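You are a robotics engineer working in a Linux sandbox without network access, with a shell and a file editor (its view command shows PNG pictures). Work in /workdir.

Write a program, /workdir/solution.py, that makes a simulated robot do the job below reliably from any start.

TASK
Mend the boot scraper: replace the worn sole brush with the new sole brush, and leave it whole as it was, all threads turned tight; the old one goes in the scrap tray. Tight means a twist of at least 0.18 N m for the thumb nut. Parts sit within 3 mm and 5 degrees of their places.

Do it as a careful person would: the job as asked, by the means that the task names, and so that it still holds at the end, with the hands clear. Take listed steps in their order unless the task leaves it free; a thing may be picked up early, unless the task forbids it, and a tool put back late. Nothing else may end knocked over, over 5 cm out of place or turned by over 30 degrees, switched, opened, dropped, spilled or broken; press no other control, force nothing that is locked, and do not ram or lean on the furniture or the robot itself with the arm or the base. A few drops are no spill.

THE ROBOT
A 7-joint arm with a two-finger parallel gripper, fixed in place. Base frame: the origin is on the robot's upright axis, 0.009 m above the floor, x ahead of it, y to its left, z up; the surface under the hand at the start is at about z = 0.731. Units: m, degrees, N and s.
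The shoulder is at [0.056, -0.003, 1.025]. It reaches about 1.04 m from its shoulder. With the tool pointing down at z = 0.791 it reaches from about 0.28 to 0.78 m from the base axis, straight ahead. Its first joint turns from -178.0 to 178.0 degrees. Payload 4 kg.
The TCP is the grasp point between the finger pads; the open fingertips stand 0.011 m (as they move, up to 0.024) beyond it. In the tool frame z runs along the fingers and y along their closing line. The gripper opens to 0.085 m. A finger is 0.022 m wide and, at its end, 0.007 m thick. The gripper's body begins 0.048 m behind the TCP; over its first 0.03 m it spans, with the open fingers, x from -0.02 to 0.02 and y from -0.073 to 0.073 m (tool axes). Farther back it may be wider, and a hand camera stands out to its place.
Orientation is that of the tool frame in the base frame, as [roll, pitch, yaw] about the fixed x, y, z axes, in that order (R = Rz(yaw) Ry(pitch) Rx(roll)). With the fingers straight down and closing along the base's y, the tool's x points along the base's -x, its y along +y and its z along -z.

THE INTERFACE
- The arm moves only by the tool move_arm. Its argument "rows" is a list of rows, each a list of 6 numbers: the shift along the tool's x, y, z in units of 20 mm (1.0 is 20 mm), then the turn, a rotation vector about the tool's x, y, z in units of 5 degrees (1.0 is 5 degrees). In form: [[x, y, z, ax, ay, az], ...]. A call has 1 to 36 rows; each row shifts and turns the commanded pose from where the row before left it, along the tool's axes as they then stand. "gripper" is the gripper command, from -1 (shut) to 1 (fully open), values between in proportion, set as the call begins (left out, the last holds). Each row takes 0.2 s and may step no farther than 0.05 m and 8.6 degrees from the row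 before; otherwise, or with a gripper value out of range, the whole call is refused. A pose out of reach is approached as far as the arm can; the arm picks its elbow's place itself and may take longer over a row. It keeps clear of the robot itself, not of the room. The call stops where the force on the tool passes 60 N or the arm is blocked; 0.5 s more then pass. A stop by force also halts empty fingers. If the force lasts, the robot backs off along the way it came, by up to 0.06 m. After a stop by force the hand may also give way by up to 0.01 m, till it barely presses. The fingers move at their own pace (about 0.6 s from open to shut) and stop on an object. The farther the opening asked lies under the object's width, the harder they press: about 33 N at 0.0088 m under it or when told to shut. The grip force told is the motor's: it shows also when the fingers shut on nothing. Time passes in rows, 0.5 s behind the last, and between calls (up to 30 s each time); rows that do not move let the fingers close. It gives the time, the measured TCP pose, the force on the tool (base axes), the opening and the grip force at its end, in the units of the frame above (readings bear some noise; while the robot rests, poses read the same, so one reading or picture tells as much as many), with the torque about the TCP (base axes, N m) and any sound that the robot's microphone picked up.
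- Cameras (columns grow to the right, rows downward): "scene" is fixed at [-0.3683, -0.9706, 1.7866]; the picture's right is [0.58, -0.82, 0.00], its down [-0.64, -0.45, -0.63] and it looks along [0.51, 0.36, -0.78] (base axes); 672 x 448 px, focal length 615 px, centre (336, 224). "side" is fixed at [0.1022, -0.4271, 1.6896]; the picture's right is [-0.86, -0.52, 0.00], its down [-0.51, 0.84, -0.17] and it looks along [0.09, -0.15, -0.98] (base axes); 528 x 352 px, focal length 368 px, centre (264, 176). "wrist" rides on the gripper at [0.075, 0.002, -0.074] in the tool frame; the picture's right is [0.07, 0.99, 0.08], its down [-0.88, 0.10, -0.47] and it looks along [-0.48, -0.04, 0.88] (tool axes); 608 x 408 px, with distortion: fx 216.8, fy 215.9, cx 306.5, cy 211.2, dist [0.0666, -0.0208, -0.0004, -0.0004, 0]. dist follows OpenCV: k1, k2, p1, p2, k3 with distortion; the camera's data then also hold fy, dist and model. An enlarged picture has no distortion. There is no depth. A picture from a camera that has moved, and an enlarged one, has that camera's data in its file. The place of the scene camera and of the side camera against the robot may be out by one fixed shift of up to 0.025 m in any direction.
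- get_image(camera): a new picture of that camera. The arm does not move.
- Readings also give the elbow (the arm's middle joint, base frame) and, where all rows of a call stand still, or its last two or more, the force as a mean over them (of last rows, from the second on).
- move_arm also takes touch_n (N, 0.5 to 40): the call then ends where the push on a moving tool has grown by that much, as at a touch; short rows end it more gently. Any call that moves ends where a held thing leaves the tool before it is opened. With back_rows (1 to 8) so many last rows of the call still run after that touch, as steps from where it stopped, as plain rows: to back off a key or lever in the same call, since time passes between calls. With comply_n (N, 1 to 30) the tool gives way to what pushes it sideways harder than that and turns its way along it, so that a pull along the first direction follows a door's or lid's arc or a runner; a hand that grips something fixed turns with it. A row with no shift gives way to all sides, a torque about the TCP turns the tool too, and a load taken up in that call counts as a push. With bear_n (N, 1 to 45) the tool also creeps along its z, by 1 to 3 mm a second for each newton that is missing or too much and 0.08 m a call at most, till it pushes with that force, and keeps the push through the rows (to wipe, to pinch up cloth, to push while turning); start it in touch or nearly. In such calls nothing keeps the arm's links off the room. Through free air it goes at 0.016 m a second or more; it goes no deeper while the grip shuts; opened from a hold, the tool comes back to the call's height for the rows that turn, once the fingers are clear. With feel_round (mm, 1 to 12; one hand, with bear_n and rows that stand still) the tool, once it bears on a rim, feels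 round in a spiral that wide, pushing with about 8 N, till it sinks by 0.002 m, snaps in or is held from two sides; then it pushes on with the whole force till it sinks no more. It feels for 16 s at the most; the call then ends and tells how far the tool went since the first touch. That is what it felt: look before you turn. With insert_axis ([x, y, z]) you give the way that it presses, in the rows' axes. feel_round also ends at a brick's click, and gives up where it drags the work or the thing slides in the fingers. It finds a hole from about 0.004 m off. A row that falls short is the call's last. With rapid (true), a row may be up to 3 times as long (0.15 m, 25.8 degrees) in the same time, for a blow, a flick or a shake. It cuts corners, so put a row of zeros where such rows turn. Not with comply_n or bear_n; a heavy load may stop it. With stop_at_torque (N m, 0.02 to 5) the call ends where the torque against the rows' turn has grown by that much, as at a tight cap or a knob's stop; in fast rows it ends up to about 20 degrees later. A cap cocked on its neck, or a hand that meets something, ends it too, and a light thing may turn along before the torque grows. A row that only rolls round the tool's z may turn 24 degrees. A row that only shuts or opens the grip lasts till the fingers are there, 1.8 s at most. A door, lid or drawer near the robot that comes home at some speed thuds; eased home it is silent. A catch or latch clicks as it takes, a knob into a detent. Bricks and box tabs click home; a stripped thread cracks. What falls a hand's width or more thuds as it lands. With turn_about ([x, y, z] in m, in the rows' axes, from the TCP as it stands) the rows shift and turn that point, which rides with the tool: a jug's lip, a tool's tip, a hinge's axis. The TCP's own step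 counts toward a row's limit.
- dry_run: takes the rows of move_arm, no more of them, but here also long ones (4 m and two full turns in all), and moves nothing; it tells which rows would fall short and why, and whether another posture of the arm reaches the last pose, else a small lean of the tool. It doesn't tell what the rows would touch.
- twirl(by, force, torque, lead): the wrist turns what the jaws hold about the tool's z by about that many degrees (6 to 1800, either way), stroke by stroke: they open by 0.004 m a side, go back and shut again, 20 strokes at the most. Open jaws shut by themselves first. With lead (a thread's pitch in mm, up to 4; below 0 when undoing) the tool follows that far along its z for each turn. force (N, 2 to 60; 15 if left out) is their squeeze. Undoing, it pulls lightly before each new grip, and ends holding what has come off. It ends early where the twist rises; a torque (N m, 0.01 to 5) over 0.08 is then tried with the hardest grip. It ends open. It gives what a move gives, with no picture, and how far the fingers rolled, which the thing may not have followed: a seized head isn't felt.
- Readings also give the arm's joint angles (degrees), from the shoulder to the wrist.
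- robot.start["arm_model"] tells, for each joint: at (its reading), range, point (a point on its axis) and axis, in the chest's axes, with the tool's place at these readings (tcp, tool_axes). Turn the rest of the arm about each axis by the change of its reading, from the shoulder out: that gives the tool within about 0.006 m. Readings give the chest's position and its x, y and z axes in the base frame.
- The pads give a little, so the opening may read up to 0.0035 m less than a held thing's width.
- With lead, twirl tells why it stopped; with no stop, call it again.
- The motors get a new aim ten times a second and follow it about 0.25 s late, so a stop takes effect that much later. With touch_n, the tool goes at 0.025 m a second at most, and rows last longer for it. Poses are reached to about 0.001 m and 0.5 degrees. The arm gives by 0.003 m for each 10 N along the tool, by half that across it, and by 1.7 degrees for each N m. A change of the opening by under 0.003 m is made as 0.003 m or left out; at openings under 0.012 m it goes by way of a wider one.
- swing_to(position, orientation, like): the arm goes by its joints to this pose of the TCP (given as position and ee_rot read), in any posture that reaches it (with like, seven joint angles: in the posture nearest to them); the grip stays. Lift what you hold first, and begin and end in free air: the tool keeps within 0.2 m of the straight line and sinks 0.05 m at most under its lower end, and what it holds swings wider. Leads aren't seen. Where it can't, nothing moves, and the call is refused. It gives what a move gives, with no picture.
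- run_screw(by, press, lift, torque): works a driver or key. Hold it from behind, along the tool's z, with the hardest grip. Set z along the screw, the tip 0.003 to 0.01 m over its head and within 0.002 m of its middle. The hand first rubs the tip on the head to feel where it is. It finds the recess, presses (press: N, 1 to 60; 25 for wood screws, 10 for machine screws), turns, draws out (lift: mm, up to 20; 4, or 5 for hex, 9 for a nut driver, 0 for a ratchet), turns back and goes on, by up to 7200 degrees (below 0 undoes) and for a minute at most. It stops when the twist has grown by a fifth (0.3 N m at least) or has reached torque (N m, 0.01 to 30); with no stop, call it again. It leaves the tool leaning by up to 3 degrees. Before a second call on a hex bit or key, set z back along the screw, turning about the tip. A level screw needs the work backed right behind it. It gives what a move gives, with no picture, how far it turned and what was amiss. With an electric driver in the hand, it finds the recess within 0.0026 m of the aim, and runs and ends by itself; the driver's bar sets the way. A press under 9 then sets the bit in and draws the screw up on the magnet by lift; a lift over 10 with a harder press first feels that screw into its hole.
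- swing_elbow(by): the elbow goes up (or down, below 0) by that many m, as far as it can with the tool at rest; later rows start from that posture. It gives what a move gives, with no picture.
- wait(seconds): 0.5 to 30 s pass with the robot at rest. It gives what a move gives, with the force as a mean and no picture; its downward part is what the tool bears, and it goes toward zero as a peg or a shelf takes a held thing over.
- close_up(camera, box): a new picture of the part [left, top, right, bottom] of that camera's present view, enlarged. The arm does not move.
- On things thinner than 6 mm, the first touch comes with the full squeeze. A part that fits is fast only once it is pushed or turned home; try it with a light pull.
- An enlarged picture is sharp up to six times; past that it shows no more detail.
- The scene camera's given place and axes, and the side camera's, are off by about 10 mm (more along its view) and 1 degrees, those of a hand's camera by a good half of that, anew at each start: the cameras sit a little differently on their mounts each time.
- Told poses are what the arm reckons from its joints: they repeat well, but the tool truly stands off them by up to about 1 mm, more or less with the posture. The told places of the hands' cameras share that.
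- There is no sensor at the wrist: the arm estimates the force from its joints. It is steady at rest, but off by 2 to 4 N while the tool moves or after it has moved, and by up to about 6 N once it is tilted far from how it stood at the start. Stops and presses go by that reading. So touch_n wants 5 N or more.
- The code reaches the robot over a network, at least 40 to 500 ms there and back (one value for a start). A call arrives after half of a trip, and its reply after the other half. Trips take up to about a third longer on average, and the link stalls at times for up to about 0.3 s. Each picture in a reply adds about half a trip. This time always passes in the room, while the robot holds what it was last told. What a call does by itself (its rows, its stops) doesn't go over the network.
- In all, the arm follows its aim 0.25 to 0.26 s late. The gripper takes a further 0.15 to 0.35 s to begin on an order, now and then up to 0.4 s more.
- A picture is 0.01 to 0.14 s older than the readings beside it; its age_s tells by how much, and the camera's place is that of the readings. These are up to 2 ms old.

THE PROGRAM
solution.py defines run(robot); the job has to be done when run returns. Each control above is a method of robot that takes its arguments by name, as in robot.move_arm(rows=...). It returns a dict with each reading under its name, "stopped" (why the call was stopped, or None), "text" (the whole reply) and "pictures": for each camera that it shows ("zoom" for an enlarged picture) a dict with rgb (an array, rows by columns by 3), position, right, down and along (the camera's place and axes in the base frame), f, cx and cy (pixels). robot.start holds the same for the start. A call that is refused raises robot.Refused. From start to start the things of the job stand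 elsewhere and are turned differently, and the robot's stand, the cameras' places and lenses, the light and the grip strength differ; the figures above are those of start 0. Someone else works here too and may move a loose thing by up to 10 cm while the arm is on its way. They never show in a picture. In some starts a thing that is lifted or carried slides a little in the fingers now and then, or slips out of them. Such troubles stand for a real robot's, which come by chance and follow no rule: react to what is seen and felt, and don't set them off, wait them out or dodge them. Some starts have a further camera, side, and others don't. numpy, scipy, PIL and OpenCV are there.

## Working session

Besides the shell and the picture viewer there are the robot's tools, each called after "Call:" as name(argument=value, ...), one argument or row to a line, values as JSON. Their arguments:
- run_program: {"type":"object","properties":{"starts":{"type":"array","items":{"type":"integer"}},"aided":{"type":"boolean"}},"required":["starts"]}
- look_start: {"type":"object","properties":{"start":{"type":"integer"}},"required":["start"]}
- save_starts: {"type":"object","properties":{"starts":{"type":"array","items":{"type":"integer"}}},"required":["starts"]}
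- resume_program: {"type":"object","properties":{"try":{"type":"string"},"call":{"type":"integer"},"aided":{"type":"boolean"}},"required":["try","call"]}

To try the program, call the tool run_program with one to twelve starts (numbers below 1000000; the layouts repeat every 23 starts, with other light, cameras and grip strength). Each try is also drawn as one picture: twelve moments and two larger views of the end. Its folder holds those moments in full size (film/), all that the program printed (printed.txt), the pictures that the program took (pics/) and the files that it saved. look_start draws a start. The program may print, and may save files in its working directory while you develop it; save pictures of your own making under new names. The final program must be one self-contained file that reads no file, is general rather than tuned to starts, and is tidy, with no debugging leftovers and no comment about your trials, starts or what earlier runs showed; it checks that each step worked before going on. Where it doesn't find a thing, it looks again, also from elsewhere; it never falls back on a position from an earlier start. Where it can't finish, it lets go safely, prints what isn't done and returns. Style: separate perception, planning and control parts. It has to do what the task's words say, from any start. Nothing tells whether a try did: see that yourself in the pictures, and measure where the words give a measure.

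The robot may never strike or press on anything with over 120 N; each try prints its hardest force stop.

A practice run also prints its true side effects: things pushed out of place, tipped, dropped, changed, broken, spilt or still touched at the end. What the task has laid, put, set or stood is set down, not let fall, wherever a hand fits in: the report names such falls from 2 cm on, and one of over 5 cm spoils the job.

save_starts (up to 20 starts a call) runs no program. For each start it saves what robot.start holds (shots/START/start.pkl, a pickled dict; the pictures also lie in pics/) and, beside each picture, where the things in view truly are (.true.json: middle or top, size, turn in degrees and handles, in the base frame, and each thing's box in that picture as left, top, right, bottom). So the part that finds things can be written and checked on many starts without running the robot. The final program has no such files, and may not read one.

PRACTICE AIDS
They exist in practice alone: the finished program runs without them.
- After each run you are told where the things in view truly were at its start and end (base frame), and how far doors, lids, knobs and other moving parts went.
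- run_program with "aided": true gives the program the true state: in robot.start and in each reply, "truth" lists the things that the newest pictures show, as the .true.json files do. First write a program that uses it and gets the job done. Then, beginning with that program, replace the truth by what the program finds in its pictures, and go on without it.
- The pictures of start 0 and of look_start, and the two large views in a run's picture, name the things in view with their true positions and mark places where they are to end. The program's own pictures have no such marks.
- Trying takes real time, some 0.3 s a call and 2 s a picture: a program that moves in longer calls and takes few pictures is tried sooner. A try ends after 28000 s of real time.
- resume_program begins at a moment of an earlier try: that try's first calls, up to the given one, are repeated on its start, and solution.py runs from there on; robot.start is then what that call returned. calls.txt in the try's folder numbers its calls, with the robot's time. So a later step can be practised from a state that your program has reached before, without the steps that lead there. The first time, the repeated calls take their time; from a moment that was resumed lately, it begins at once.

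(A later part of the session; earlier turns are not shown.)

```bash
cd /workdir && cat src/b_see.py
```

```text
# ---------------------------------------------------------------------------
# Perception: pictures
# ---------------------------------------------------------------------------


def ramp(values, low, high):
    return np.clip((values - low) / (high - low), 0.0, 1.0)


def sample(image, pixels):
    """Values of an image on a grid of pixel places; zero outside it."""
    pixels = np.asarray(pixels, np.float32)
    return cv2.remap(image, pixels[..., 0], pixels[..., 1], cv2.INTER_LINEAR)


class View:
    """A picture with its camera; mount corrects the place that the robot tells."""

    def __init__(self, picture, mount=IDENTITY):
        self.rgb = np.asarray(picture["rgb"], np.uint8)
        self.size = np.array(self.rgb.shape[1::-1])
        axes = np.column_stack([picture[key] for key in ("right", "down", "along")])
        self.told = Pose(np.array(picture["position"], float), turn(turn_vector(axes)))
        self.mount = mount
        self.focal = np.array([picture["f"], picture.get("fy", picture["f"])], float)
        self.centre = np.array([picture["cx"], picture["cy"]], float) - 0.5
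        self.dist = np.array(picture.get("dist", np.zeros(5)), float)
        self.clear = np.ones(self.rgb.shape[:2], np.float32)
        self.smooth = cv2.GaussianBlur(self.rgb.astype(np.float32), (0, 0), 0.9)

    @property
    def pose(self):
        return self.told * self.mount

    def pixels(self, camera_points):
        depth = np.maximum(camera_points[..., 2], 1e-3)
        x, y = camera_points[..., 0] / depth, camera_points[..., 1] / depth
        k1, k2, p1, p2, k3 = self.dist
        r2 = np.minimum(x * x + y * y, 3.5)
        gain = 1 + r2 * (k1 + r2 * (k2 + r2 * k3))
        a, b = np.clip(x, -2, 2), np.clip(y, -2, 2)
        bent = [x * gain + 2 * p1 * a * b + p2 * (r2 + 2 * a * a),
                y * gain + 2 * p2 * a * b + p1 * (r2 + 2 * b * b)]
        return np.stack(bent, -1) * self.focal + self.centre

    def project(self, points):
        return self.pixels(self.pose.local(points))

    def rays(self, pixels):
        lens = np.array([[self.focal[0], 0, self.centre[0]], [0, self.focal[1], self.centre[1]], [0, 0, 1]])
        flat = cv2.undistortPoints(np.array(pixels, float).reshape(-1, 1, 2), lens, self.dist)[:, 0]
        return np.column_stack([flat, np.ones(len(flat))]) @ self.pose.R.T

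    def shows(self, points, margin=0.0):
        pixels = self.project(points)
        return np.all((pixels >= margin) & (pixels <= self.size - 1 - margin), axis=-1)

    def onto_level(self, points, z):
        """Where the sight lines through these points meet the level z."""
        rays = points - self.pose.p
        return self.pose.p + rays * ((z - self.pose.p[2]) / rays[..., 2:])

    def pixel_size(self, point):
        return float(self.pose.local(point)[2] / self.focal[0])

    def hide(self, points):
        """Mark what lies behind the hull of these points as unseen."""
        ahead = points[self.pose.local(points)[:, 2] > 0.01]
        if len(ahead) >= 3:
            pixels = np.clip(self.project(ahead), -5000, 5000).astype(np.int32)
            cv2.fillConvexPoly(self.clear, cv2.convexHull(pixels), 0.0)


# ---------------------------------------------------------------------------
# Perception: finding things roughly, by colour
# ---------------------------------------------------------------------------


def chroma(view):
    logs = np.log(view.smooth + 4)
    return np.stack([logs[..., 0] - logs[..., 1], logs[..., 2] - logs[..., 1]], -1)


def neutral_tint(view):
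    """The colour cast of a picture, read from its bright, pale parts."""
    tints, light = chroma(view), view.smooth.min(2)
    pale = tints[light >= np.percentile(light, 70)]
    return np.median(pale, axis=0)


def colour_maps(view, tint):
    """For each kind of surface, how much each pixel looks like it (-1 to 1)."""
    red, blue = np.moveaxis(chroma(view) - tint, -1, 0)
    light = view.smooth.max(2) / np.percentile(view.smooth.max(2), 80)
    warm = ramp(red, 0.04, 0.14) * ramp(red, 0.58, 0.45)
    likeness = {
        "green": ramp(red, -0.09, -0.2) * ramp(blue, 0.16, 0.06) * ramp(light, 0.95, 0.75),
        "red": ramp(red, 0.4, 0.55) * ramp(blue, -0.7, -0.5),
        "wood": warm * ramp(blue, -0.12, -0.24),
        "bristle": warm * ramp(blue, -0.4, -0.62),
    }
    known = view.clear * ramp(light, 0.1, 0.22)
    return {kind: ((2 * like - 1) * known).astype(np.float32) for kind, like in likeness.items()}


def level_grid(centre, half_cells, step):
    offsets = np.arange(-half_cells, half_cells + 1) * step
    x, y = np.meshgrid(offsets, offsets)
    return np.stack([x, y, np.zeros_like(x)], -1) + centre


def within(x, y, half, grow=0.0):
    return ramp(np.minimum(half[0] - abs(x), half[1] - abs(y)) + grow, -0.002, 0.002)


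def around(x, y, half, width):
    return within(x, y, half, width) - within(x, y, half)


def plate_pattern(x, y):
    """Layers of (kind of surface, height, area, weight), as for the others below."""
    corners = within(x, y, PLATE_HALF) * (abs(x) > WALL_HALF_LENGTH + 0.008) * (abs(y) > 0.03)
    return [("green", PLATE_THICK, corners, 0.6),
            ("green", PLATE_THICK, around(x, y, PLATE_HALF, 0.03), -0.4)]


def tray_pattern(x, y):
    return [("red", TRAY_HEIGHT, within(x, y, TRAY_HALF), 0.55),
            ("red", TRAY_HEIGHT, around(x, y, TRAY_HALF, 0.028), -0.45)]


def new_brush_pattern(x, y):
    bristles = within(x, y, BRISTLE_HALF)
    ends = within(x, y, BRUSH_HALF) * (abs(x) > BRISTLE_HALF[0])
    beyond = around(x, y, BRUSH_HALF, 0.018) * (abs(x) > BRISTLE_HALF[0] + 0.015)
    return [("bristle", BRUSH_HEIGHT, bristles, 0.3), ("wood", WOOD_THICK, ends, 0.35),
            ("wood", WOOD_THICK / 2, beyond, -0.35)]


def match_pattern(view, maps, pattern, scale, centre, span, yaws, step):
    """The level pose within span of centre at which a pattern fits best, and its score."""
    margin = int(0.2 / step)
    grid = level_grid(centre, int(span / step) + margin, step)
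    stamp = level_grid(np.zeros(3), margin, step) / scale
    flat, best = {}, (-np.inf, None)
    for yaw in yaws:
        own = stamp @ turn(yaw * UP)
        score = 0.0
        for kind, height, area, weight in pattern(own[..., 0], own[..., 1]):
            if (kind, height) not in flat:
                flat[kind, height] = sample(maps[kind], view.project(grid + scale * height * UP))
            kernel = (area * weight / area.sum()).astype(np.float32)
            score = score + cv2.matchTemplate(flat[kind, height], kernel, cv2.TM_CCORR)
        row, column = np.unravel_index(np.argmax(score), score.shape)
        if score[row, column] > best[0]:
            best = (float(score[row, column]), Pose.level(*grid[row + margin, column + margin], yaw))
    return best[1], best[0]


def find_by_colour(view, tint, pattern, scale, centre, span):
    """Search for a pattern in any turn; the score (1 at best) allows for its hidden parts."""
    maps = colour_maps(view, tint)
    pose, _ = match_pattern(view, maps, pattern, scale, centre, span,
                            np.radians(np.arange(0, 180, 6)), 0.006)
    pose, score = match_pattern(view, maps, pattern, scale, pose.p, 0.012,
                                pose.yaw + np.radians(np.arange(-5, 6)), 0.002)
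    own, shown = level_grid(np.zeros(3), 50, 0.004), 0.0
    for _, height, area, weight in pattern(own[..., 0], own[..., 1]):
        clear = sample(view.clear, view.project(pose.at(scale * (own + height * UP))))
        shown += abs(weight) * np.average(clear, weights=area)
    return pose, score / max(shown, 0.4)


# ---------------------------------------------------------------------------
# Perception: placing things finely, by their edges
# ---------------------------------------------------------------------------


@dataclass(frozen=True)
class Outline:
    """Points on a thing's edges and the directions of the edges there.

    Seen from above the edges run anticlockwise. brighter is 1 where the outside
    is brighter than the inside, -1 where it is darker and 0 where it may be either.
    """
    points: np.ndarray
    along: np.ndarray
    brighter: np.ndarray

    def __add__(self, other):
        return Outline(np.vstack([self.points, other.points]), np.vstack([self.along, other.along]),
                       np.concatenate([self.brighter, other.brighter]))

    def placed(self, pose, scale=1.0):
        return Outline(pose.at(self.points * scale), self.along @ pose.R.T, self.brighter)


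def arc(centre, radius, count=72, middle=0.0, half=np.pi, brighter=0):
    angles = middle + half * ((2 * np.arange(count) + 1) / count - 1)
    outward = np.stack([np.cos(angles), np.sin(angles), np.zeros(count)], -1)
    return Outline(centre + radius * outward, np.cross(UP, outward), np.full(count, brighter))


def line(start, end, count, brighter=0):
    start, end = np.asarray(start, float), np.asarray(end, float)
    shares = (np.arange(count)[:, None] + 0.5) / count
    return Outline(start + shares * (end - start), np.tile(unit(end - start), (count, 1)),
                   np.full(count, brighter))


def nearest_edges(view, outline, reach):
    """Search across an outline (in camera axes) for edges, up to reach pixels away."""
    pixels = view.pixels(outline.points)
    along = unit(view.pixels(outline.points + 1e-4 * outline.along) - pixels)
    normals = np.stack([-along[:, 1], along[:, 0]], -1)
    offsets = np.arange(-int(2 * reach) - 3, int(2 * reach) + 4) / 2
    grid = pixels[:, None] + offsets[None, :, None] * normals[:, None]
    profile = sum(sample(view.smooth, grid + side * along[:, None]) for side in (-1.2, 0, 1.2)) / 3
    rise = profile[:, 4:] - profile[:, :-4]
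    level = (profile[:, 4:] + profile[:, :-4]).mean(-1) / 2
    brighter = outline.brighter[:, None]
    strength = np.where(brighter, np.maximum(brighter * rise[..., 0], 0), np.sqrt((rise ** 2).mean(-1)))
    before, peak, after = strength[:, :-2], strength[:, 1:-1], strength[:, 2:]
    offsets = offsets[3:-3]
    contrast = peak / (level[:, 1:-1] + 30)
    merit = np.sqrt(contrast) * np.exp(-0.7 * (offsets / reach) ** 2)
    merit *= (peak >= before) & (peak > after) & (contrast > 0.03)
    pick = np.arange(len(pixels)), merit.argmax(1)
    bend = np.minimum(before[pick] - 2 * peak[pick] + after[pick], -1e-6)
    offset = offsets[pick[1]] + np.clip(0.25 * (before[pick] - after[pick]) / bend, -0.5, 0.5)
    seen = sample(view.clear, grid).min(1) > 0.99
    return pixels + offset[:, None] * normals, normals, seen & (merit[pick] > 0), seen


def fit_edges(views, model, guess, leeway, reaches):
    """Fit numbers so that model(numbers), an outline in camera axes per view, lies on edges.

    leeway says how far each number may plausibly be from its guess. Gives the
    numbers and, per view, which points lie on an edge and which could be seen.
    """
    guess, leeway = np.asarray(guess, float), np.asarray(leeway, float)
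    steps = np.zeros(len(guess))

    def misses(steps, edges):
        outlines = model(guess + steps * leeway)
        return [((view.pixels(outline.points) - places) * normals).sum(1)
                for view, outline, (places, normals, _, _) in zip(views, outlines, edges)]

    def residuals(steps, edges, spread):
        miss = np.concatenate([m[edge[2]] for m, edge in zip(misses(steps, edges), edges)])
        return np.concatenate([np.sign(miss) * np.sqrt(np.log1p((miss / spread) ** 2)), steps])

    for reach in reaches:
        edges = [nearest_edges(view, outline, reach)
                 for view, outline in zip(views, model(guess + steps * leeway))]
        steps = least_squares(residuals, steps, args=(edges, reach / 4), max_nfev=15).x
    on_edge = [edge[2] & (abs(miss) < reach / 2) for miss, edge in zip(misses(steps, edges), edges)]
    return guess + steps * leeway, on_edge, [edge[3] for edge in edges]


def seek_outline(view, outline, centre, span, step, count=3):
    """The level shifts of an outline, up to span, that lay it best on the picture's edges."""
    points = view.onto_level(outline.points, centre[2])
    along = unit(view.onto_level(outline.points + 1e-4 * outline.along, centre[2]) - points)
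    cells = np.round((points - centre)[:, :2] / step).astype(int)
    margin, half = int(abs(cells).max()) + 3, int(span / step)
    pixels = view.project(level_grid(centre, half + margin, step))
    blur = max(0.3, 0.5 * step / view.pixel_size(centre))
    flat = np.log(sample(cv2.GaussianBlur(view.smooth, (0, 0), blur), pixels) + 20)
    flat = cv2.GaussianBlur(flat, (0, 0), 0.7)
    seen = cv2.erode(sample(view.clear, pixels), np.ones((9, 9))) > 0.99
    gy, gx = np.gradient(flat, axis=(0, 1))
    field = np.stack([(gx * gx - gy * gy).mean(-1), (2 * gx * gy).mean(-1)], -1)
    field *= (seen / (np.linalg.norm(field, axis=-1) + 0.025 ** 2))[..., None]
    kernel = np.zeros((2 * margin + 1, 2 * margin + 1, 2), np.float32)
    doubled = np.stack([along[:, 1] ** 2 - along[:, 0] ** 2, -2 * along[:, 0] * along[:, 1]], -1)
    np.add.at(kernel, (cells[:, 1] + margin, cells[:, 0] + margin), doubled)
    score = cv2.matchTemplate(field.astype(np.float32), cv2.GaussianBlur(kernel, (0, 0), 0.8), cv2.TM_CCORR)
    shifts = []
    for _ in range(count):
        row, column = np.unravel_index(np.argmax(score), score.shape)
        shifts.append(np.array([column - half, row - half, 0.0]) * step)
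        cv2.circle(score, (int(column), int(row)), 4, -1e9, -1)
    return shifts


def locate(view, shape, guess, span, step, rise=1e-5):
    """Where shape(point), an outline, lies near a guess, and the share of it found there.

    rise is how far the height may be off; the thing's seeming size then settles it.
    """
    camera = view.pose.inverse
    reach = max(3.0, 2.5 * step / view.pixel_size(guess))
    finest = max(2.0, 0.0004 / view.pixel_size(guess))
    best = (guess, 0.0)
    for shift in seek_outline(view, shape(guess), guess, span, step):
        point, on_edge, seen = fit_edges([view], lambda p: [shape(p).placed(camera)], guess + shift,
                                         [0.02, 0.02, rise], [reach, (reach + finest) / 2, finest])
        share = on_edge[0].sum() / max(seen[0].sum(), 0.7 * len(seen[0]))
        if share > best[1]:
            best = (point, float(share))
    return best


# ---------------------------------------------------------------------------
# Perception: the things of this job
# ---------------------------------------------------------------------------


def plate_outline(eye):
    """The silhouette of the scraper's plate from a point in the plate's own frame."""
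    (a, b), free = PLATE_HALF, WALL_HALF_LENGTH + 0.01
    runs = [((a, -b), (a, b), 48), ((a, b), (free, b), 16), ((-free, b), (-a, b), 16)]
    outline = None
    for side in (1, -1):
        for start, end, count in runs:
            start, end = side * np.array([*start, 0.0]), side * np.array([*end, 0.0])
            faces_eye = np.cross(end - start, UP) @ (eye - start) > 0
            height = PLATE_ROUNDING if faces_eye else PLATE_THICK - PLATE_ROUNDING
            edge = line(start + height * UP, end + height * UP, count, brighter=1)
            outline = edge if outline is None else outline + edge
    return outline


def fit_plate(views, guess, scale, rise=1e-5, growth=1e-5):
    """The plate's pose and scale from its edges, or None if too few of them show."""
    outlines = [plate_outline(guess.local(view.pose.p) / scale) for view in views]
    cameras = [view.pose.inverse for view in views]

    def model(numbers):
        pose = Pose.level(*numbers[:4])
        return [outline.placed(camera * pose, numbers[4]) for outline, camera in zip(outlines, cameras)]

    numbers, on_edge, _ = fit_edges(views, model, [*guess.p, guess.yaw, scale],
                                    [0.02, 0.02, rise, 0.2, growth], [9.0, 5.0, 3.0, 2.0])
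    ends = abs(outlines[0].along[:, 1]) > 0.5
    found = np.any(on_edge, axis=0)
    if found[ends].sum() < 18 or found[~ends].sum() < 10:
        return None
    return Pose.level(*numbers[:4]), float(numbers[4])


def find_nut_face(view, guess, scale, span, rise):
    """The middle of a thumb nut's flat top, or None."""
    point, share = locate(view, lambda p: arc(p, scale * NUT_FACE_RADIUS, 90), guess, span, 0.0005, rise)
    return point if share > 0.55 else None


def find_held_nut(view, tool, guess, scale):
    """The frame of a gripped nut (origin in its foot), allowing for a slide; or None."""
    radius, camera = scale * NUT_FACE_RADIUS, view.pose.inverse
    face = arc(np.zeros(3), radius, 80, 0, 2.1, brighter=-1) + arc(np.zeros(3), radius, 40, np.pi, 1.04)
    top, _ = locate(view, lambda p: face.placed(Pose.level(*p, tool.yaw)), guess, 0.008, 0.0004, 0.005)

    def face_pose(numbers):
        return Pose(numbers[:3], turn(numbers[3] * tool.R[:, 1]) @ tool.R @ np.diag([1.0, -1.0, -1.0]))

    numbers, on_edge, _ = fit_edges([view], lambda n: [face.placed(camera * face_pose(n))], [*top, 0.0],
                                    [0.003, 0.003, 0.003, 0.1], [10.0, 6.0, 3.0, 3.0])
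    if on_edge[0].mean() < 0.5:
        return None
    return face_pose(numbers) * Pose.level(0, 0, -scale * NUT_HEIGHT, 0)


def find_stud_tip(view, guess, scale):
    """The middle of a stud's chamfered tip, or None."""
    x, y = (view.pose.p - guess)[:2]
    toward = np.arctan2(y, x)
    side = STUD_RADIUS * np.array([-np.sin(toward), np.cos(toward), 0.0])
    shoulder = -STUD_CHAMFER * UP
    shape = arc(np.zeros(3), STUD_TIP_RADIUS, 48) + arc(shoulder, STUD_RADIUS, 48)
    for edge in (shoulder + side, shoulder - side):
        shape += line(edge, edge - 0.004 * UP, 6)
    point, share = locate(view, lambda p: shape.placed(Pose(p, np.eye(3)), scale), guess, 0.005, 0.0002)
    return point if share > 0.4 else None


def find_bore(view, guess, scale, span):
    """The middle of a bore in the new brush's top face, or None."""
    point, share = locate(view, lambda p: arc(p, scale * BORE_RADIUS, 48, brighter=1), guess, span, 0.0004, 0.004)
    return view.onto_level(point, guess[2]) if share > 0.7 else None


def follow_bristles(before, brush, after, scale):
    """Where a brush is in a later view, from its bristles and its pose in an earlier one."""
    top = scale * (BRUSH_HEIGHT - 0.001)
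    corners = np.array([[x, y, 0] for x, y in ((1, 1), (1, -1), (-1, -1), (-1, 1))]) * [*BRISTLE_HALF, 0]
    mask = np.zeros(before.rgb.shape[:2], np.uint8)
    cv2.fillConvexPoly(mask, before.project(brush.at(0.9 * scale * corners + top * UP)).astype(np.int32), 1)
    sift = cv2.SIFT_create()
    old, old_marks = sift.detectAndCompute(cv2.cvtColor(before.rgb, cv2.COLOR_RGB2GRAY), mask)
    new, new_marks = sift.detectAndCompute(cv2.cvtColor(after.rgb, cv2.COLOR_RGB2GRAY), None)
    if min(len(old), len(new)) < 20:
        return None
    pairs = [best for best, second in cv2.BFMatcher().knnMatch(old_marks, new_marks, k=2)
             if best.distance < 0.75 * second.distance]
    if len(pairs) < 20:
        return None
    rays = before.rays([old[pair.queryIdx].pt for pair in pairs]) @ brush.R
    eye = brush.local(before.pose.p)
    tips = eye + rays * ((top - eye[2]) / rays[:, 2:])
    pixels = np.array([new[pair.trainIdx].pt for pair in pairs])
    unslid = after.pose * before.pose.inverse * brush

    def misses(twist):
        return (after.project(unslid.nudged(twist).at(tips)) - pixels).ravel()

    twist = np.zeros(6)
    for loss, spread in (("soft_l1", 1.0), ("cauchy", 0.5)):
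        twist = least_squares(misses, twist, loss=loss, f_scale=spread, x_scale=[1, 1, 1, 15, 15, 15]).x
    agreeing = np.linalg.norm(misses(twist).reshape(-1, 2), axis=1) < 1.2
    return unslid.nudged(twist) if agreeing.sum() >= 20 else None


def calibrate_mount(sightings):
    """The hand camera's true seat, both nut tops and each sighting's miss.

    A sighting is (view, end of the scraper, a point on the sight line to that nut's top).
    """
    seen = np.array([view.pose.local(point) for view, _, point in sightings])
    tops = [np.median([point for _, end, point in sightings if end == e], axis=0) for e in (NEAR, FAR)]
    guess = np.concatenate([np.zeros(6), *tops])
    leeway = np.array([0.005] * 3 + [0.01] * 3 + [0.02] * 6)

    def misses(numbers):
        tops = {NEAR: numbers[6:9], FAR: numbers[9:]}
        expected = np.array([view.told.nudged(numbers[:6]).local(tops[end]) for view, end, _ in sightings])
        return (unit(expected) - unit(seen)) * np.linalg.norm(seen, axis=1, keepdims=True)

    def residuals(steps):
        return np.concatenate([misses(guess + steps * leeway).ravel() / 0.0003, steps])

    numbers = guess + leeway * least_squares(residuals, np.zeros(12), loss="soft_l1", f_scale=1.5).x
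    return (IDENTITY.nudged(numbers[:6]), {NEAR: numbers[6:9], FAR: numbers[9:]},
            np.linalg.norm(misses(numbers), axis=1))
```

```bash
cd /workdir && cat src/c_plan.py src/d_arm.py
```

```text
# ---------------------------------------------------------------------------
# Planning
# ---------------------------------------------------------------------------

NUT_OPENING = 0.046
NUT_GRIP_ABOVE = 0.009
NUT_LOOK_ABOVE = 0.045
BRUSH_PLAY = 0.016
RUN_IN = 0.06
TRAVEL_HEIGHT = WALL_HEIGHT + 0.05
NEAREST_WRIST = 0.28
BLOCKED = 1.0
TIPPING_ROLLS = {0: [0], 1: [45], -1: [-45], 2: [128, -128], -2: [128, -128]}


def tool_axes(yaw, lean_degrees=0.0):
    """Fingers down with the camera toward yaw; a lean points the fingers that way too."""
    return turn(yaw * UP) @ np.diag([1.0, -1.0, -1.0]) @ turn([0, np.radians(lean_degrees), 0])


def quarter_rolls(brush):
    """0 for a brush with its bristles up, 1 or -1 on its side, 2 or -2 on its bristles."""
    return round(brush.roll / (np.pi / 2))


@dataclass(frozen=True)
class Hold:
    """Where the fingertips may take a brush, measured from the middle of its wood."""
    width: float
    lowest: float
    backs: tuple
    rolls: tuple = (0,)
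    dislike: float = 0.0


BRUSH_HOLDS = [
    [Hold(2 * BRUSH_HALF[1], -0.0057, (0.062, 0.03, 0.074, 0.086, 0.098)),
     Hold(2 * BRISTLE_HALF[1], 0.017, (0.0, 0.025, 0.045), (0, -10, 10, -20, 20), 0.03)],
    [Hold(WOOD_THICK, 0.002, (0.08, 0.09, 0.1))],
    [Hold(2 * BRUSH_HALF[1], -0.01, (0.03, 0.062, 0.08, 0.098))],
]


@dataclass(frozen=True)
class Transfer:
    """A way to move a brush: its two poses, the tool's pose in its frame and the width held."""
    start: Pose
    goal: Pose
    grip: Pose
    width: float
    cost: float


class Planner:
    """Chooses tool poses that the arm reaches."""

    def __init__(self, start):
        model = start["arm_model"]
        chest = Pose(np.array(start["chest position"], float), np.array(start["chest axes"], float).T)
        joints = chest.at(model["point"])
        tool = read_pose(start)
        self.shoulder = np.array([*joints[0][:2], joints[1][2]])
        self.wrist = tool.local(joints[5])
        self.stretch = np.linalg.norm(joints[3] - joints[1]) + np.linalg.norm(joints[5] - joints[3])
        self.camera = tool.inverse * View(start["pictures"]["wrist"]).told

    def bearing(self, point):
        x, y = (point - self.shoulder)[:2]
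        return float(np.arctan2(y, x))

    def outward(self, pose):
        """The same place of a thing with two like ends, with its x away from the robot."""
        if np.cos(pose.yaw - self.bearing(pose.p)) >= 0:
            return pose
        return pose * END_FOR_END

    def spare(self, tool):
        """How much farther the arm could stretch at this tool pose."""
        return float(self.stretch - np.linalg.norm(tool.at(self.wrist) - self.shoulder))

    def drawn_in(self, tool, spare=0.02):
        """The pose moved toward the robot as far as reach demands."""
        arm = tool.at(self.wrist) - self.shoulder
        allowed = np.sqrt(max((self.stretch - spare) ** 2 - arm[2] ** 2, 0.01))
        level = arm * (1 - UP)
        return tool.shifted(-unit(level) * max(np.linalg.norm(level) - allowed, 0.0))

    def gaze(self, point, axes, distance, lowest):
        """A tool pose from which the hand camera sees a point clear of the fingers."""
        sight = self.camera.at(distance * unit(np.array([0.0, -0.17, 1.0])))
        tool = Pose(point - axes @ sight, axes)
        return self.drawn_in(tool.at_height(max(tool.p[2], lowest)))

    def overview(self, point, swing_degrees=0.0):
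        axes = tool_axes(self.bearing(point) + np.radians(swing_degrees), 20)
        return self.gaze(point, axes, 0.42, point[2] + 0.3)

    def calibration_poses(self, plate):
        """Views of the scraper with the hand turned and leant in different ways."""
        middle, lowest = plate.at([0, 0, BRUSH_HEIGHT]), plate.p[2] + WALL_HEIGHT + 0.055
        ahead = self.bearing(middle)
        ahead += np.clip(wrap(plate.yaw - ahead), -0.5, 0.5)
        views = [(0, 35, 0.28), (-85, 25, 0.23), (-100, 0, 0.22), (0, 0, 0.27), (100, 0, 0.22), (85, 25, 0.23)]
        return [self.gaze(middle, tool_axes(ahead + np.radians(swing), lean), distance, lowest)
                for swing, lean, distance in views]

    def lookouts(self, point):
        """Poses high above a point on the table that see it from different sides."""
        yaw = self.bearing(point)
        above = self.gaze(point, tool_axes(yaw, 20), 0.36, point[2] + 0.26)
        return [self.drawn_in(Pose(above.p + turn(yaw * UP) @ [ahead, aside, 0], tool_axes(yaw, lean)))
                for ahead, aside, lean in ((0, 0, 20), (-0.02, 0.17, 20), (-0.15, 0, 40), (-0.02, -0.17, 20))]

    def trouble(self, tool, hand, blocks):
        """Zero for a pose in easy reach and well clear of the blocks; over BLOCKED if it cannot be taken."""
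        spare, points = self.spare(tool), tool.at(hand)
        gaps = np.array([block.gap(points) for block in blocks])
        margins = np.array([spare - 0.003, self.stretch - spare - NEAREST_WRIST, *gaps])
        return float(np.maximum(0.009 - margins, 0).sum() + 10 * np.maximum(0.0025 - margins, 0).sum()
                     + BLOCKED * (margins.min() < 0.001))

    def nut_grip(self, bench, tops):
        """The best upright pose for holding a nut that stands at one of these places."""
        hand, blocks = hand_points(NUT_OPENING), bench.walls() + bench.brush_blocks(bench.seat)
        tools = [Pose(top + NUT_GRIP_ABOVE * UP, tool_axes(self.bearing(top) + swing))
                 for top, swing in product(tops, np.radians(np.arange(-155, 156, 5)))]
        return min(tools, key=lambda tool: self.trouble(tool, hand, blocks)
                   + 0.01 * abs(bench.plate.local(tool.at(self.camera.p))[1]))

    def parking_grip(self, bench, end):
        """The tool pose that stands a nut on a free corner of the plate."""
        corners = [[end * 0.1, side * 0.07, PLATE_THICK + NUT_HEIGHT] for side in (1, -1)]
        return self.nut_grip(bench, bench.plate.at(bench.scale * np.array(corners)))

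    def brush_grips(self, scale, quarters, askew):
        """Ways to hold a brush toward its near end: (tool in the brush's frame, width, awkwardness).

        The hand does not fit between the side brushes, so it may lean in from that end.
        """
        middle = Pose.level(0, 0, scale * WOOD_THICK / 2, 0).rolled(-quarters * np.pi / 2)
        for hold in BRUSH_HOLDS[abs(quarters)]:
            width = scale * hold.width
            for lean, back, roll in product(range(0, 61, 5), hold.backs, hold.rolls if askew else [0]):
                tip = Pose.level(-back, 0, hold.lowest + FINGER_HALF_WIDTH * np.sin(np.radians(lean)), 0)
                tool = tip.rolled(np.radians(roll)) * Pose(np.zeros(3), tool_axes(0, lean))
                yield (middle * tool.backed(fingertip_depth(width)), width,
                       hold.dislike + 2e-4 * abs(lean - 26) + 0.1 * abs(back - hold.backs[0]) + 0.005 * abs(roll))

    def landings(self, bench, place, quarters):
        """Poses in which to let a brush go: flat on a place, or so that it tips toward upright there."""
        for roll in np.radians(TIPPING_ROLLS[quarters]):
            points = bench.brush_points(IDENTITY.rolled(roll))
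            _, y, z = points[np.argmin(points[:, 2])]
            yield place * Pose.level(0, -y - 0.022 * np.sign(roll) if roll else 0, -z, 0).rolled(roll)

    def transfer(self, bench, brush, places, askew=False):
        """The best way to take a brush to one of these level places; the first is liked best."""
        blocks, best = bench.obstacles(), Transfer(brush, brush, IDENTITY, 0.0, np.inf)
        for start in (self.outward(brush), self.outward(brush) * END_FOR_END):
            quarters = quarter_rolls(start)
            goals = [(goal, 0.2 * np.linalg.norm(place.p - places[0].p) + 0.01 * abs(wrap(goal.yaw - start.yaw))
                      + BLOCKED * (min(block.gap(bench.brush_points(goal)) for block in blocks) < -0.002))
                     for place in places for goal in self.landings(bench, place, quarters)]
            for grip, width, awkwardness in self.brush_grips(bench.scale, quarters, askew):
                hand = hand_points(width + BRUSH_PLAY)
                hand = np.vstack([hand - share * RUN_IN * UP for share in (0, 0.5, 1)])
                taking = awkwardness + self.trouble(start * grip, hand, blocks)
                for goal, detour in goals:
                    if taking + detour < best.cost:
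                        cost = taking + detour + self.trouble(goal * grip, hand, blocks)
                        best = min(best, Transfer(start, goal, grip, width, cost), key=lambda way: way.cost)
        return best

    def spare_places(self, bench):
        """Free places at which the new brush is easy to take: where it lay, or a little nearer."""
        brush, blocks = bench.new_brush, bench.obstacles()
        backs = np.linspace(0, max(bench.plate.local(brush.p)[0], 0) + 0.03, 4)
        inward = unit((self.shoulder - brush.p) * (1 - UP))
        aside = bench.plate.R[:, 1] * np.sign(bench.plate.local(brush.p)[1])
        places = [brush.shifted(shift - back * brush.R[:, 0])
                  for back, shift in product(backs, (0.0, 0.02 * inward, 0.045 * inward, 0.015 * aside))]
        grip = Pose(np.array([-0.1, 0, 0.027]), tool_axes(0, 40))
        hand = hand_points(2 * bench.scale * BRUSH_HALF[1] + BRUSH_PLAY)
        return [place for place in places if self.trouble(place * grip, hand, blocks) < 0.03] or places

    def carry_height(self, bench, start, goal):
        """The height at which a brush clears everything between two poses."""
        swept = np.vstack(np.linspace(bench.brush_points(start), bench.brush_points(goal), 25))
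        swept[:, 2] = bench.table_z
        return 0.014 + max(block.pose.p[2] + block.height for block in bench.obstacles() if block.gap(swept) < 0.014)

    def scraper_shift(self, bench):
        """The slide over the table that brings the far stud within reach of an upright hand."""
        over_stud = Pose(bench.on_stud(FAR, TIGHT_NUT_TOP) + 0.06 * UP, tool_axes(0))
        if self.spare(over_stud) > 0.004:
            return np.zeros(3)
        rim = bench.block(bench.plate, PLATE_HALF, PLATE_THICK).points
        others = [bench.block(bench.tray, TRAY_HALF, TRAY_HEIGHT), *bench.brush_blocks(bench.new_brush)]

        def cost(shift):
            swept = np.vstack([rim + share * shift for share in (0.25, 0.5, 0.75, 1)])
            crowding = max(0.008 - min(block.gap(swept) for block in others), 0)
            lacking = max(0.015 - self.spare(over_stud.shifted(shift)), 0)
            return np.linalg.norm(shift) + abs(shift @ bench.plate.R[:, 1]) + 5 * crowding + 10 * lacking

        return min((turn((bench.plate.yaw + swing) * UP) @ [-length, 0, 0] for swing, length
                    in product(np.radians(np.arange(-30, 31, 10)), np.arange(0.01, 0.2, 0.004))), key=cost)


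# ---------------------------------------------------------------------------
# Control
# ---------------------------------------------------------------------------

STILL = [0.0] * 6
ROW_UNITS = np.array([0.02] * 3 + [np.radians(5)] * 3)


class Failed(Exception):
    """A step did not work out."""


def read_pose(reply):
    return Pose(np.array(reply["position"], float),
                Rotation.from_euler("xyz", reply["ee_rot"], degrees=True).as_matrix())


def grip_command(opening):
    return float(np.clip(2 * opening / FULL_OPENING - 1, -1, 1))


class Arm:
    """Moves the robot and takes its pictures.

    aim estimates the pose that the motors were last told, since rows count from there.
    """

    def __init__(self, robot, planner):
        self.robot, self.planner = robot, planner
        self.reading = robot.start
        self.aim = self.pose
        self.mount = IDENTITY
        self.lens = View(robot.start["pictures"]["wrist"])

    @property
    def pose(self):
        return read_pose(self.reading)

    @property
    def opening(self):
        return float(self.reading["grip_width"])

    @property
    def holding(self):
        return self.reading["grasp_force"] > 5 and self.opening > 0.008

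    def wrist_turn(self, target):
        """The turn about the upright toward a target that keeps the last joint in its range."""
        here, bearing = self.aim, self.planner.bearing
        if abs(wrap(target.yaw - here.yaw)) < 0.2:
            return wrap(target.yaw - here.yaw)
        last_joint = np.radians(self.reading["joint angles"][-1])
        wound = last_joint + wrap(here.yaw - bearing(here.p) - last_joint)
        return wrap(target.yaw - bearing(target.p)) - wound + wrap(bearing(target.p) - bearing(here.p))

    def path(self, target, step):
        here, swing = self.aim, self.wrist_turn(target)
        lean = turn_vector(here.R.T @ turn(-swing * UP) @ target.R)
        degrees = np.degrees(np.hypot(swing, np.linalg.norm(lean)))
        count = int(max(np.linalg.norm(target.p - here.p) / step, degrees / 7)) + 1
        paces = np.ones(count) if count < 3 else np.array([0.5, *np.ones(count - 1), 0.5, 0.0])
        return [self.planner.drawn_in(Pose(here.p + share * (target.p - here.p),
                                           turn(share * swing * UP) @ here.R @ turn(share * lean)), 0.003)
                for share in np.cumsum(paces) / paces.sum()]

    def send(self, rows, **options):
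        """Run rows; gives why they were stopped, or None."""
        held = self.holding
        self.reading = self.robot.move_arm(rows=rows, **options)
        self.aim = self.pose
        if held and not self.holding:
            raise Failed("the thing slipped out of the fingers")
        return self.reading["stopped"]

    def move(self, target, step=0.035, **options):
        """Go straight to a pose; gives why the move was stopped, or None."""
        if self.planner.spare(target) < 0:
            raise Failed("a pose is out of reach")
        path = [self.aim, *self.path(target, step)]
        rows = [(a.twist_to(b) / ROW_UNITS).tolist() for a, b in zip(path, path[1:])]
        for first in range(0, len(rows), 36):
            if self.send(rows[first:first + 36], **options):
                return self.reading["stopped"]
        lag = path[-1].twist_to(self.pose)
        self.aim = path[-1].nudged(0.35 * lag)
        return None

    def go(self, target, **options):
        """A move that should meet nothing."""
        stopped = self.move(target, **options)
        if stopped or np.linalg.norm(self.pose.p - target.p) > 0.01:
            raise Failed(f"the arm did not get to its pose ({stopped or 'out of reach'})")

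    def creep(self, target, touch_n=8):
        self.go(target, step=0.005, touch_n=touch_n)

    def rise(self, z, **options):
        if self.aim.p[2] < z - 0.002:
            self.go(self.planner.drawn_in(self.aim.at_height(z), 0.004), **options)

    def travel(self, target, height, **options):
        """Go up to a height, across, and straight down to a pose."""
        self.rise(height)
        self.go(self.planner.drawn_in(target.at_height(max(height, target.p[2])), 0.004), **options)
        if target.p[2] < height:
            self.go(target, step=0.02)

    def touch_down(self, target, margin=0.004):
        """Lower the tool till it touches near a pose; gives how far above the pose that was."""
        stopped = None
        if self.aim.p[2] > target.p[2] + 2 * margin:
            stopped = self.move(target.shifted(margin * UP), step=0.004, touch_n=7)
        stopped = stopped or self.move(target.shifted(-2 * margin * UP), step=0.001, touch_n=6)
        if not stopped:
            raise Failed("no touch was felt")
        return float(self.pose.p[2] - target.p[2])

    def set_opening(self, opening):
        self.reading = self.robot.move_arm(rows=[STILL], gripper=grip_command(opening))

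    def settle(self):
        self.reading = self.robot.move_arm(rows=[STILL])

    def release(self, opening, distance):
        """Open the fingers and draw them back along their length."""
        self.set_opening(opening)
        self.go(self.planner.drawn_in(self.aim.backed(distance), 0.004), step=0.01)

    def grip(self, width):
        self.set_opening(0.0)
        self.settle()
        if abs(self.opening - width) > 0.004:
            raise Failed(f"the fingers shut to {self.opening * 1000:.0f} mm, not {width * 1000:.0f} mm")

    def press_and_turn(self, degrees, force):
        """Bear on what is under the tool while turning about its axis."""
        rows = [STILL] * 3 + [[0, 0, 0, 0, 0, 2]] * (degrees // 10)
        self.send(rows, bear_n=force, **({"stop_at_torque": 0.4} if degrees else {}))

    def twirl(self, degrees, torque):
        """Run a nut along its thread; gives why that ended ("" if it may go on) and the turn made."""
        lead = 1000 * THREAD_PITCH * (0.96 if degrees > 0 else -0.8)
        self.reading = self.robot.twirl(by=degrees, lead=lead, force=20, torque=torque)
        self.aim = self.pose
        return self.reading["stopped"] or "", abs(self.reading["fingers rolled"])

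    def look(self):
        view = View(self.robot.get_image(camera="wrist")["pictures"]["wrist"], self.mount)
        for part in finger_parts(self.opening):
            view.hide(self.pose.at(part))
        return view

    def zoom(self, point, radius):
        """An enlarged hand picture round a point, or None if the point is out of view."""
        lens = self.lens
        lens.told, lens.mount = self.pose * self.planner.camera, self.mount
        if not lens.shows(point, 6):
            return None
        rim = lens.project(arc(point, radius, 12).points)
        low, high = rim.min(0), rim.max(0)
        half = lens.size * np.clip(((high - low) / lens.size).max(), 1 / 6, 0.9) / 2
        middle = np.clip((low + high) / 2, half, lens.size - half)
        box = [int(round(edge)) for edge in (*(middle - half), *(middle + half))]
        return View(self.robot.close_up(camera="wrist", box=box)["pictures"]["zoom"], self.mount)
```

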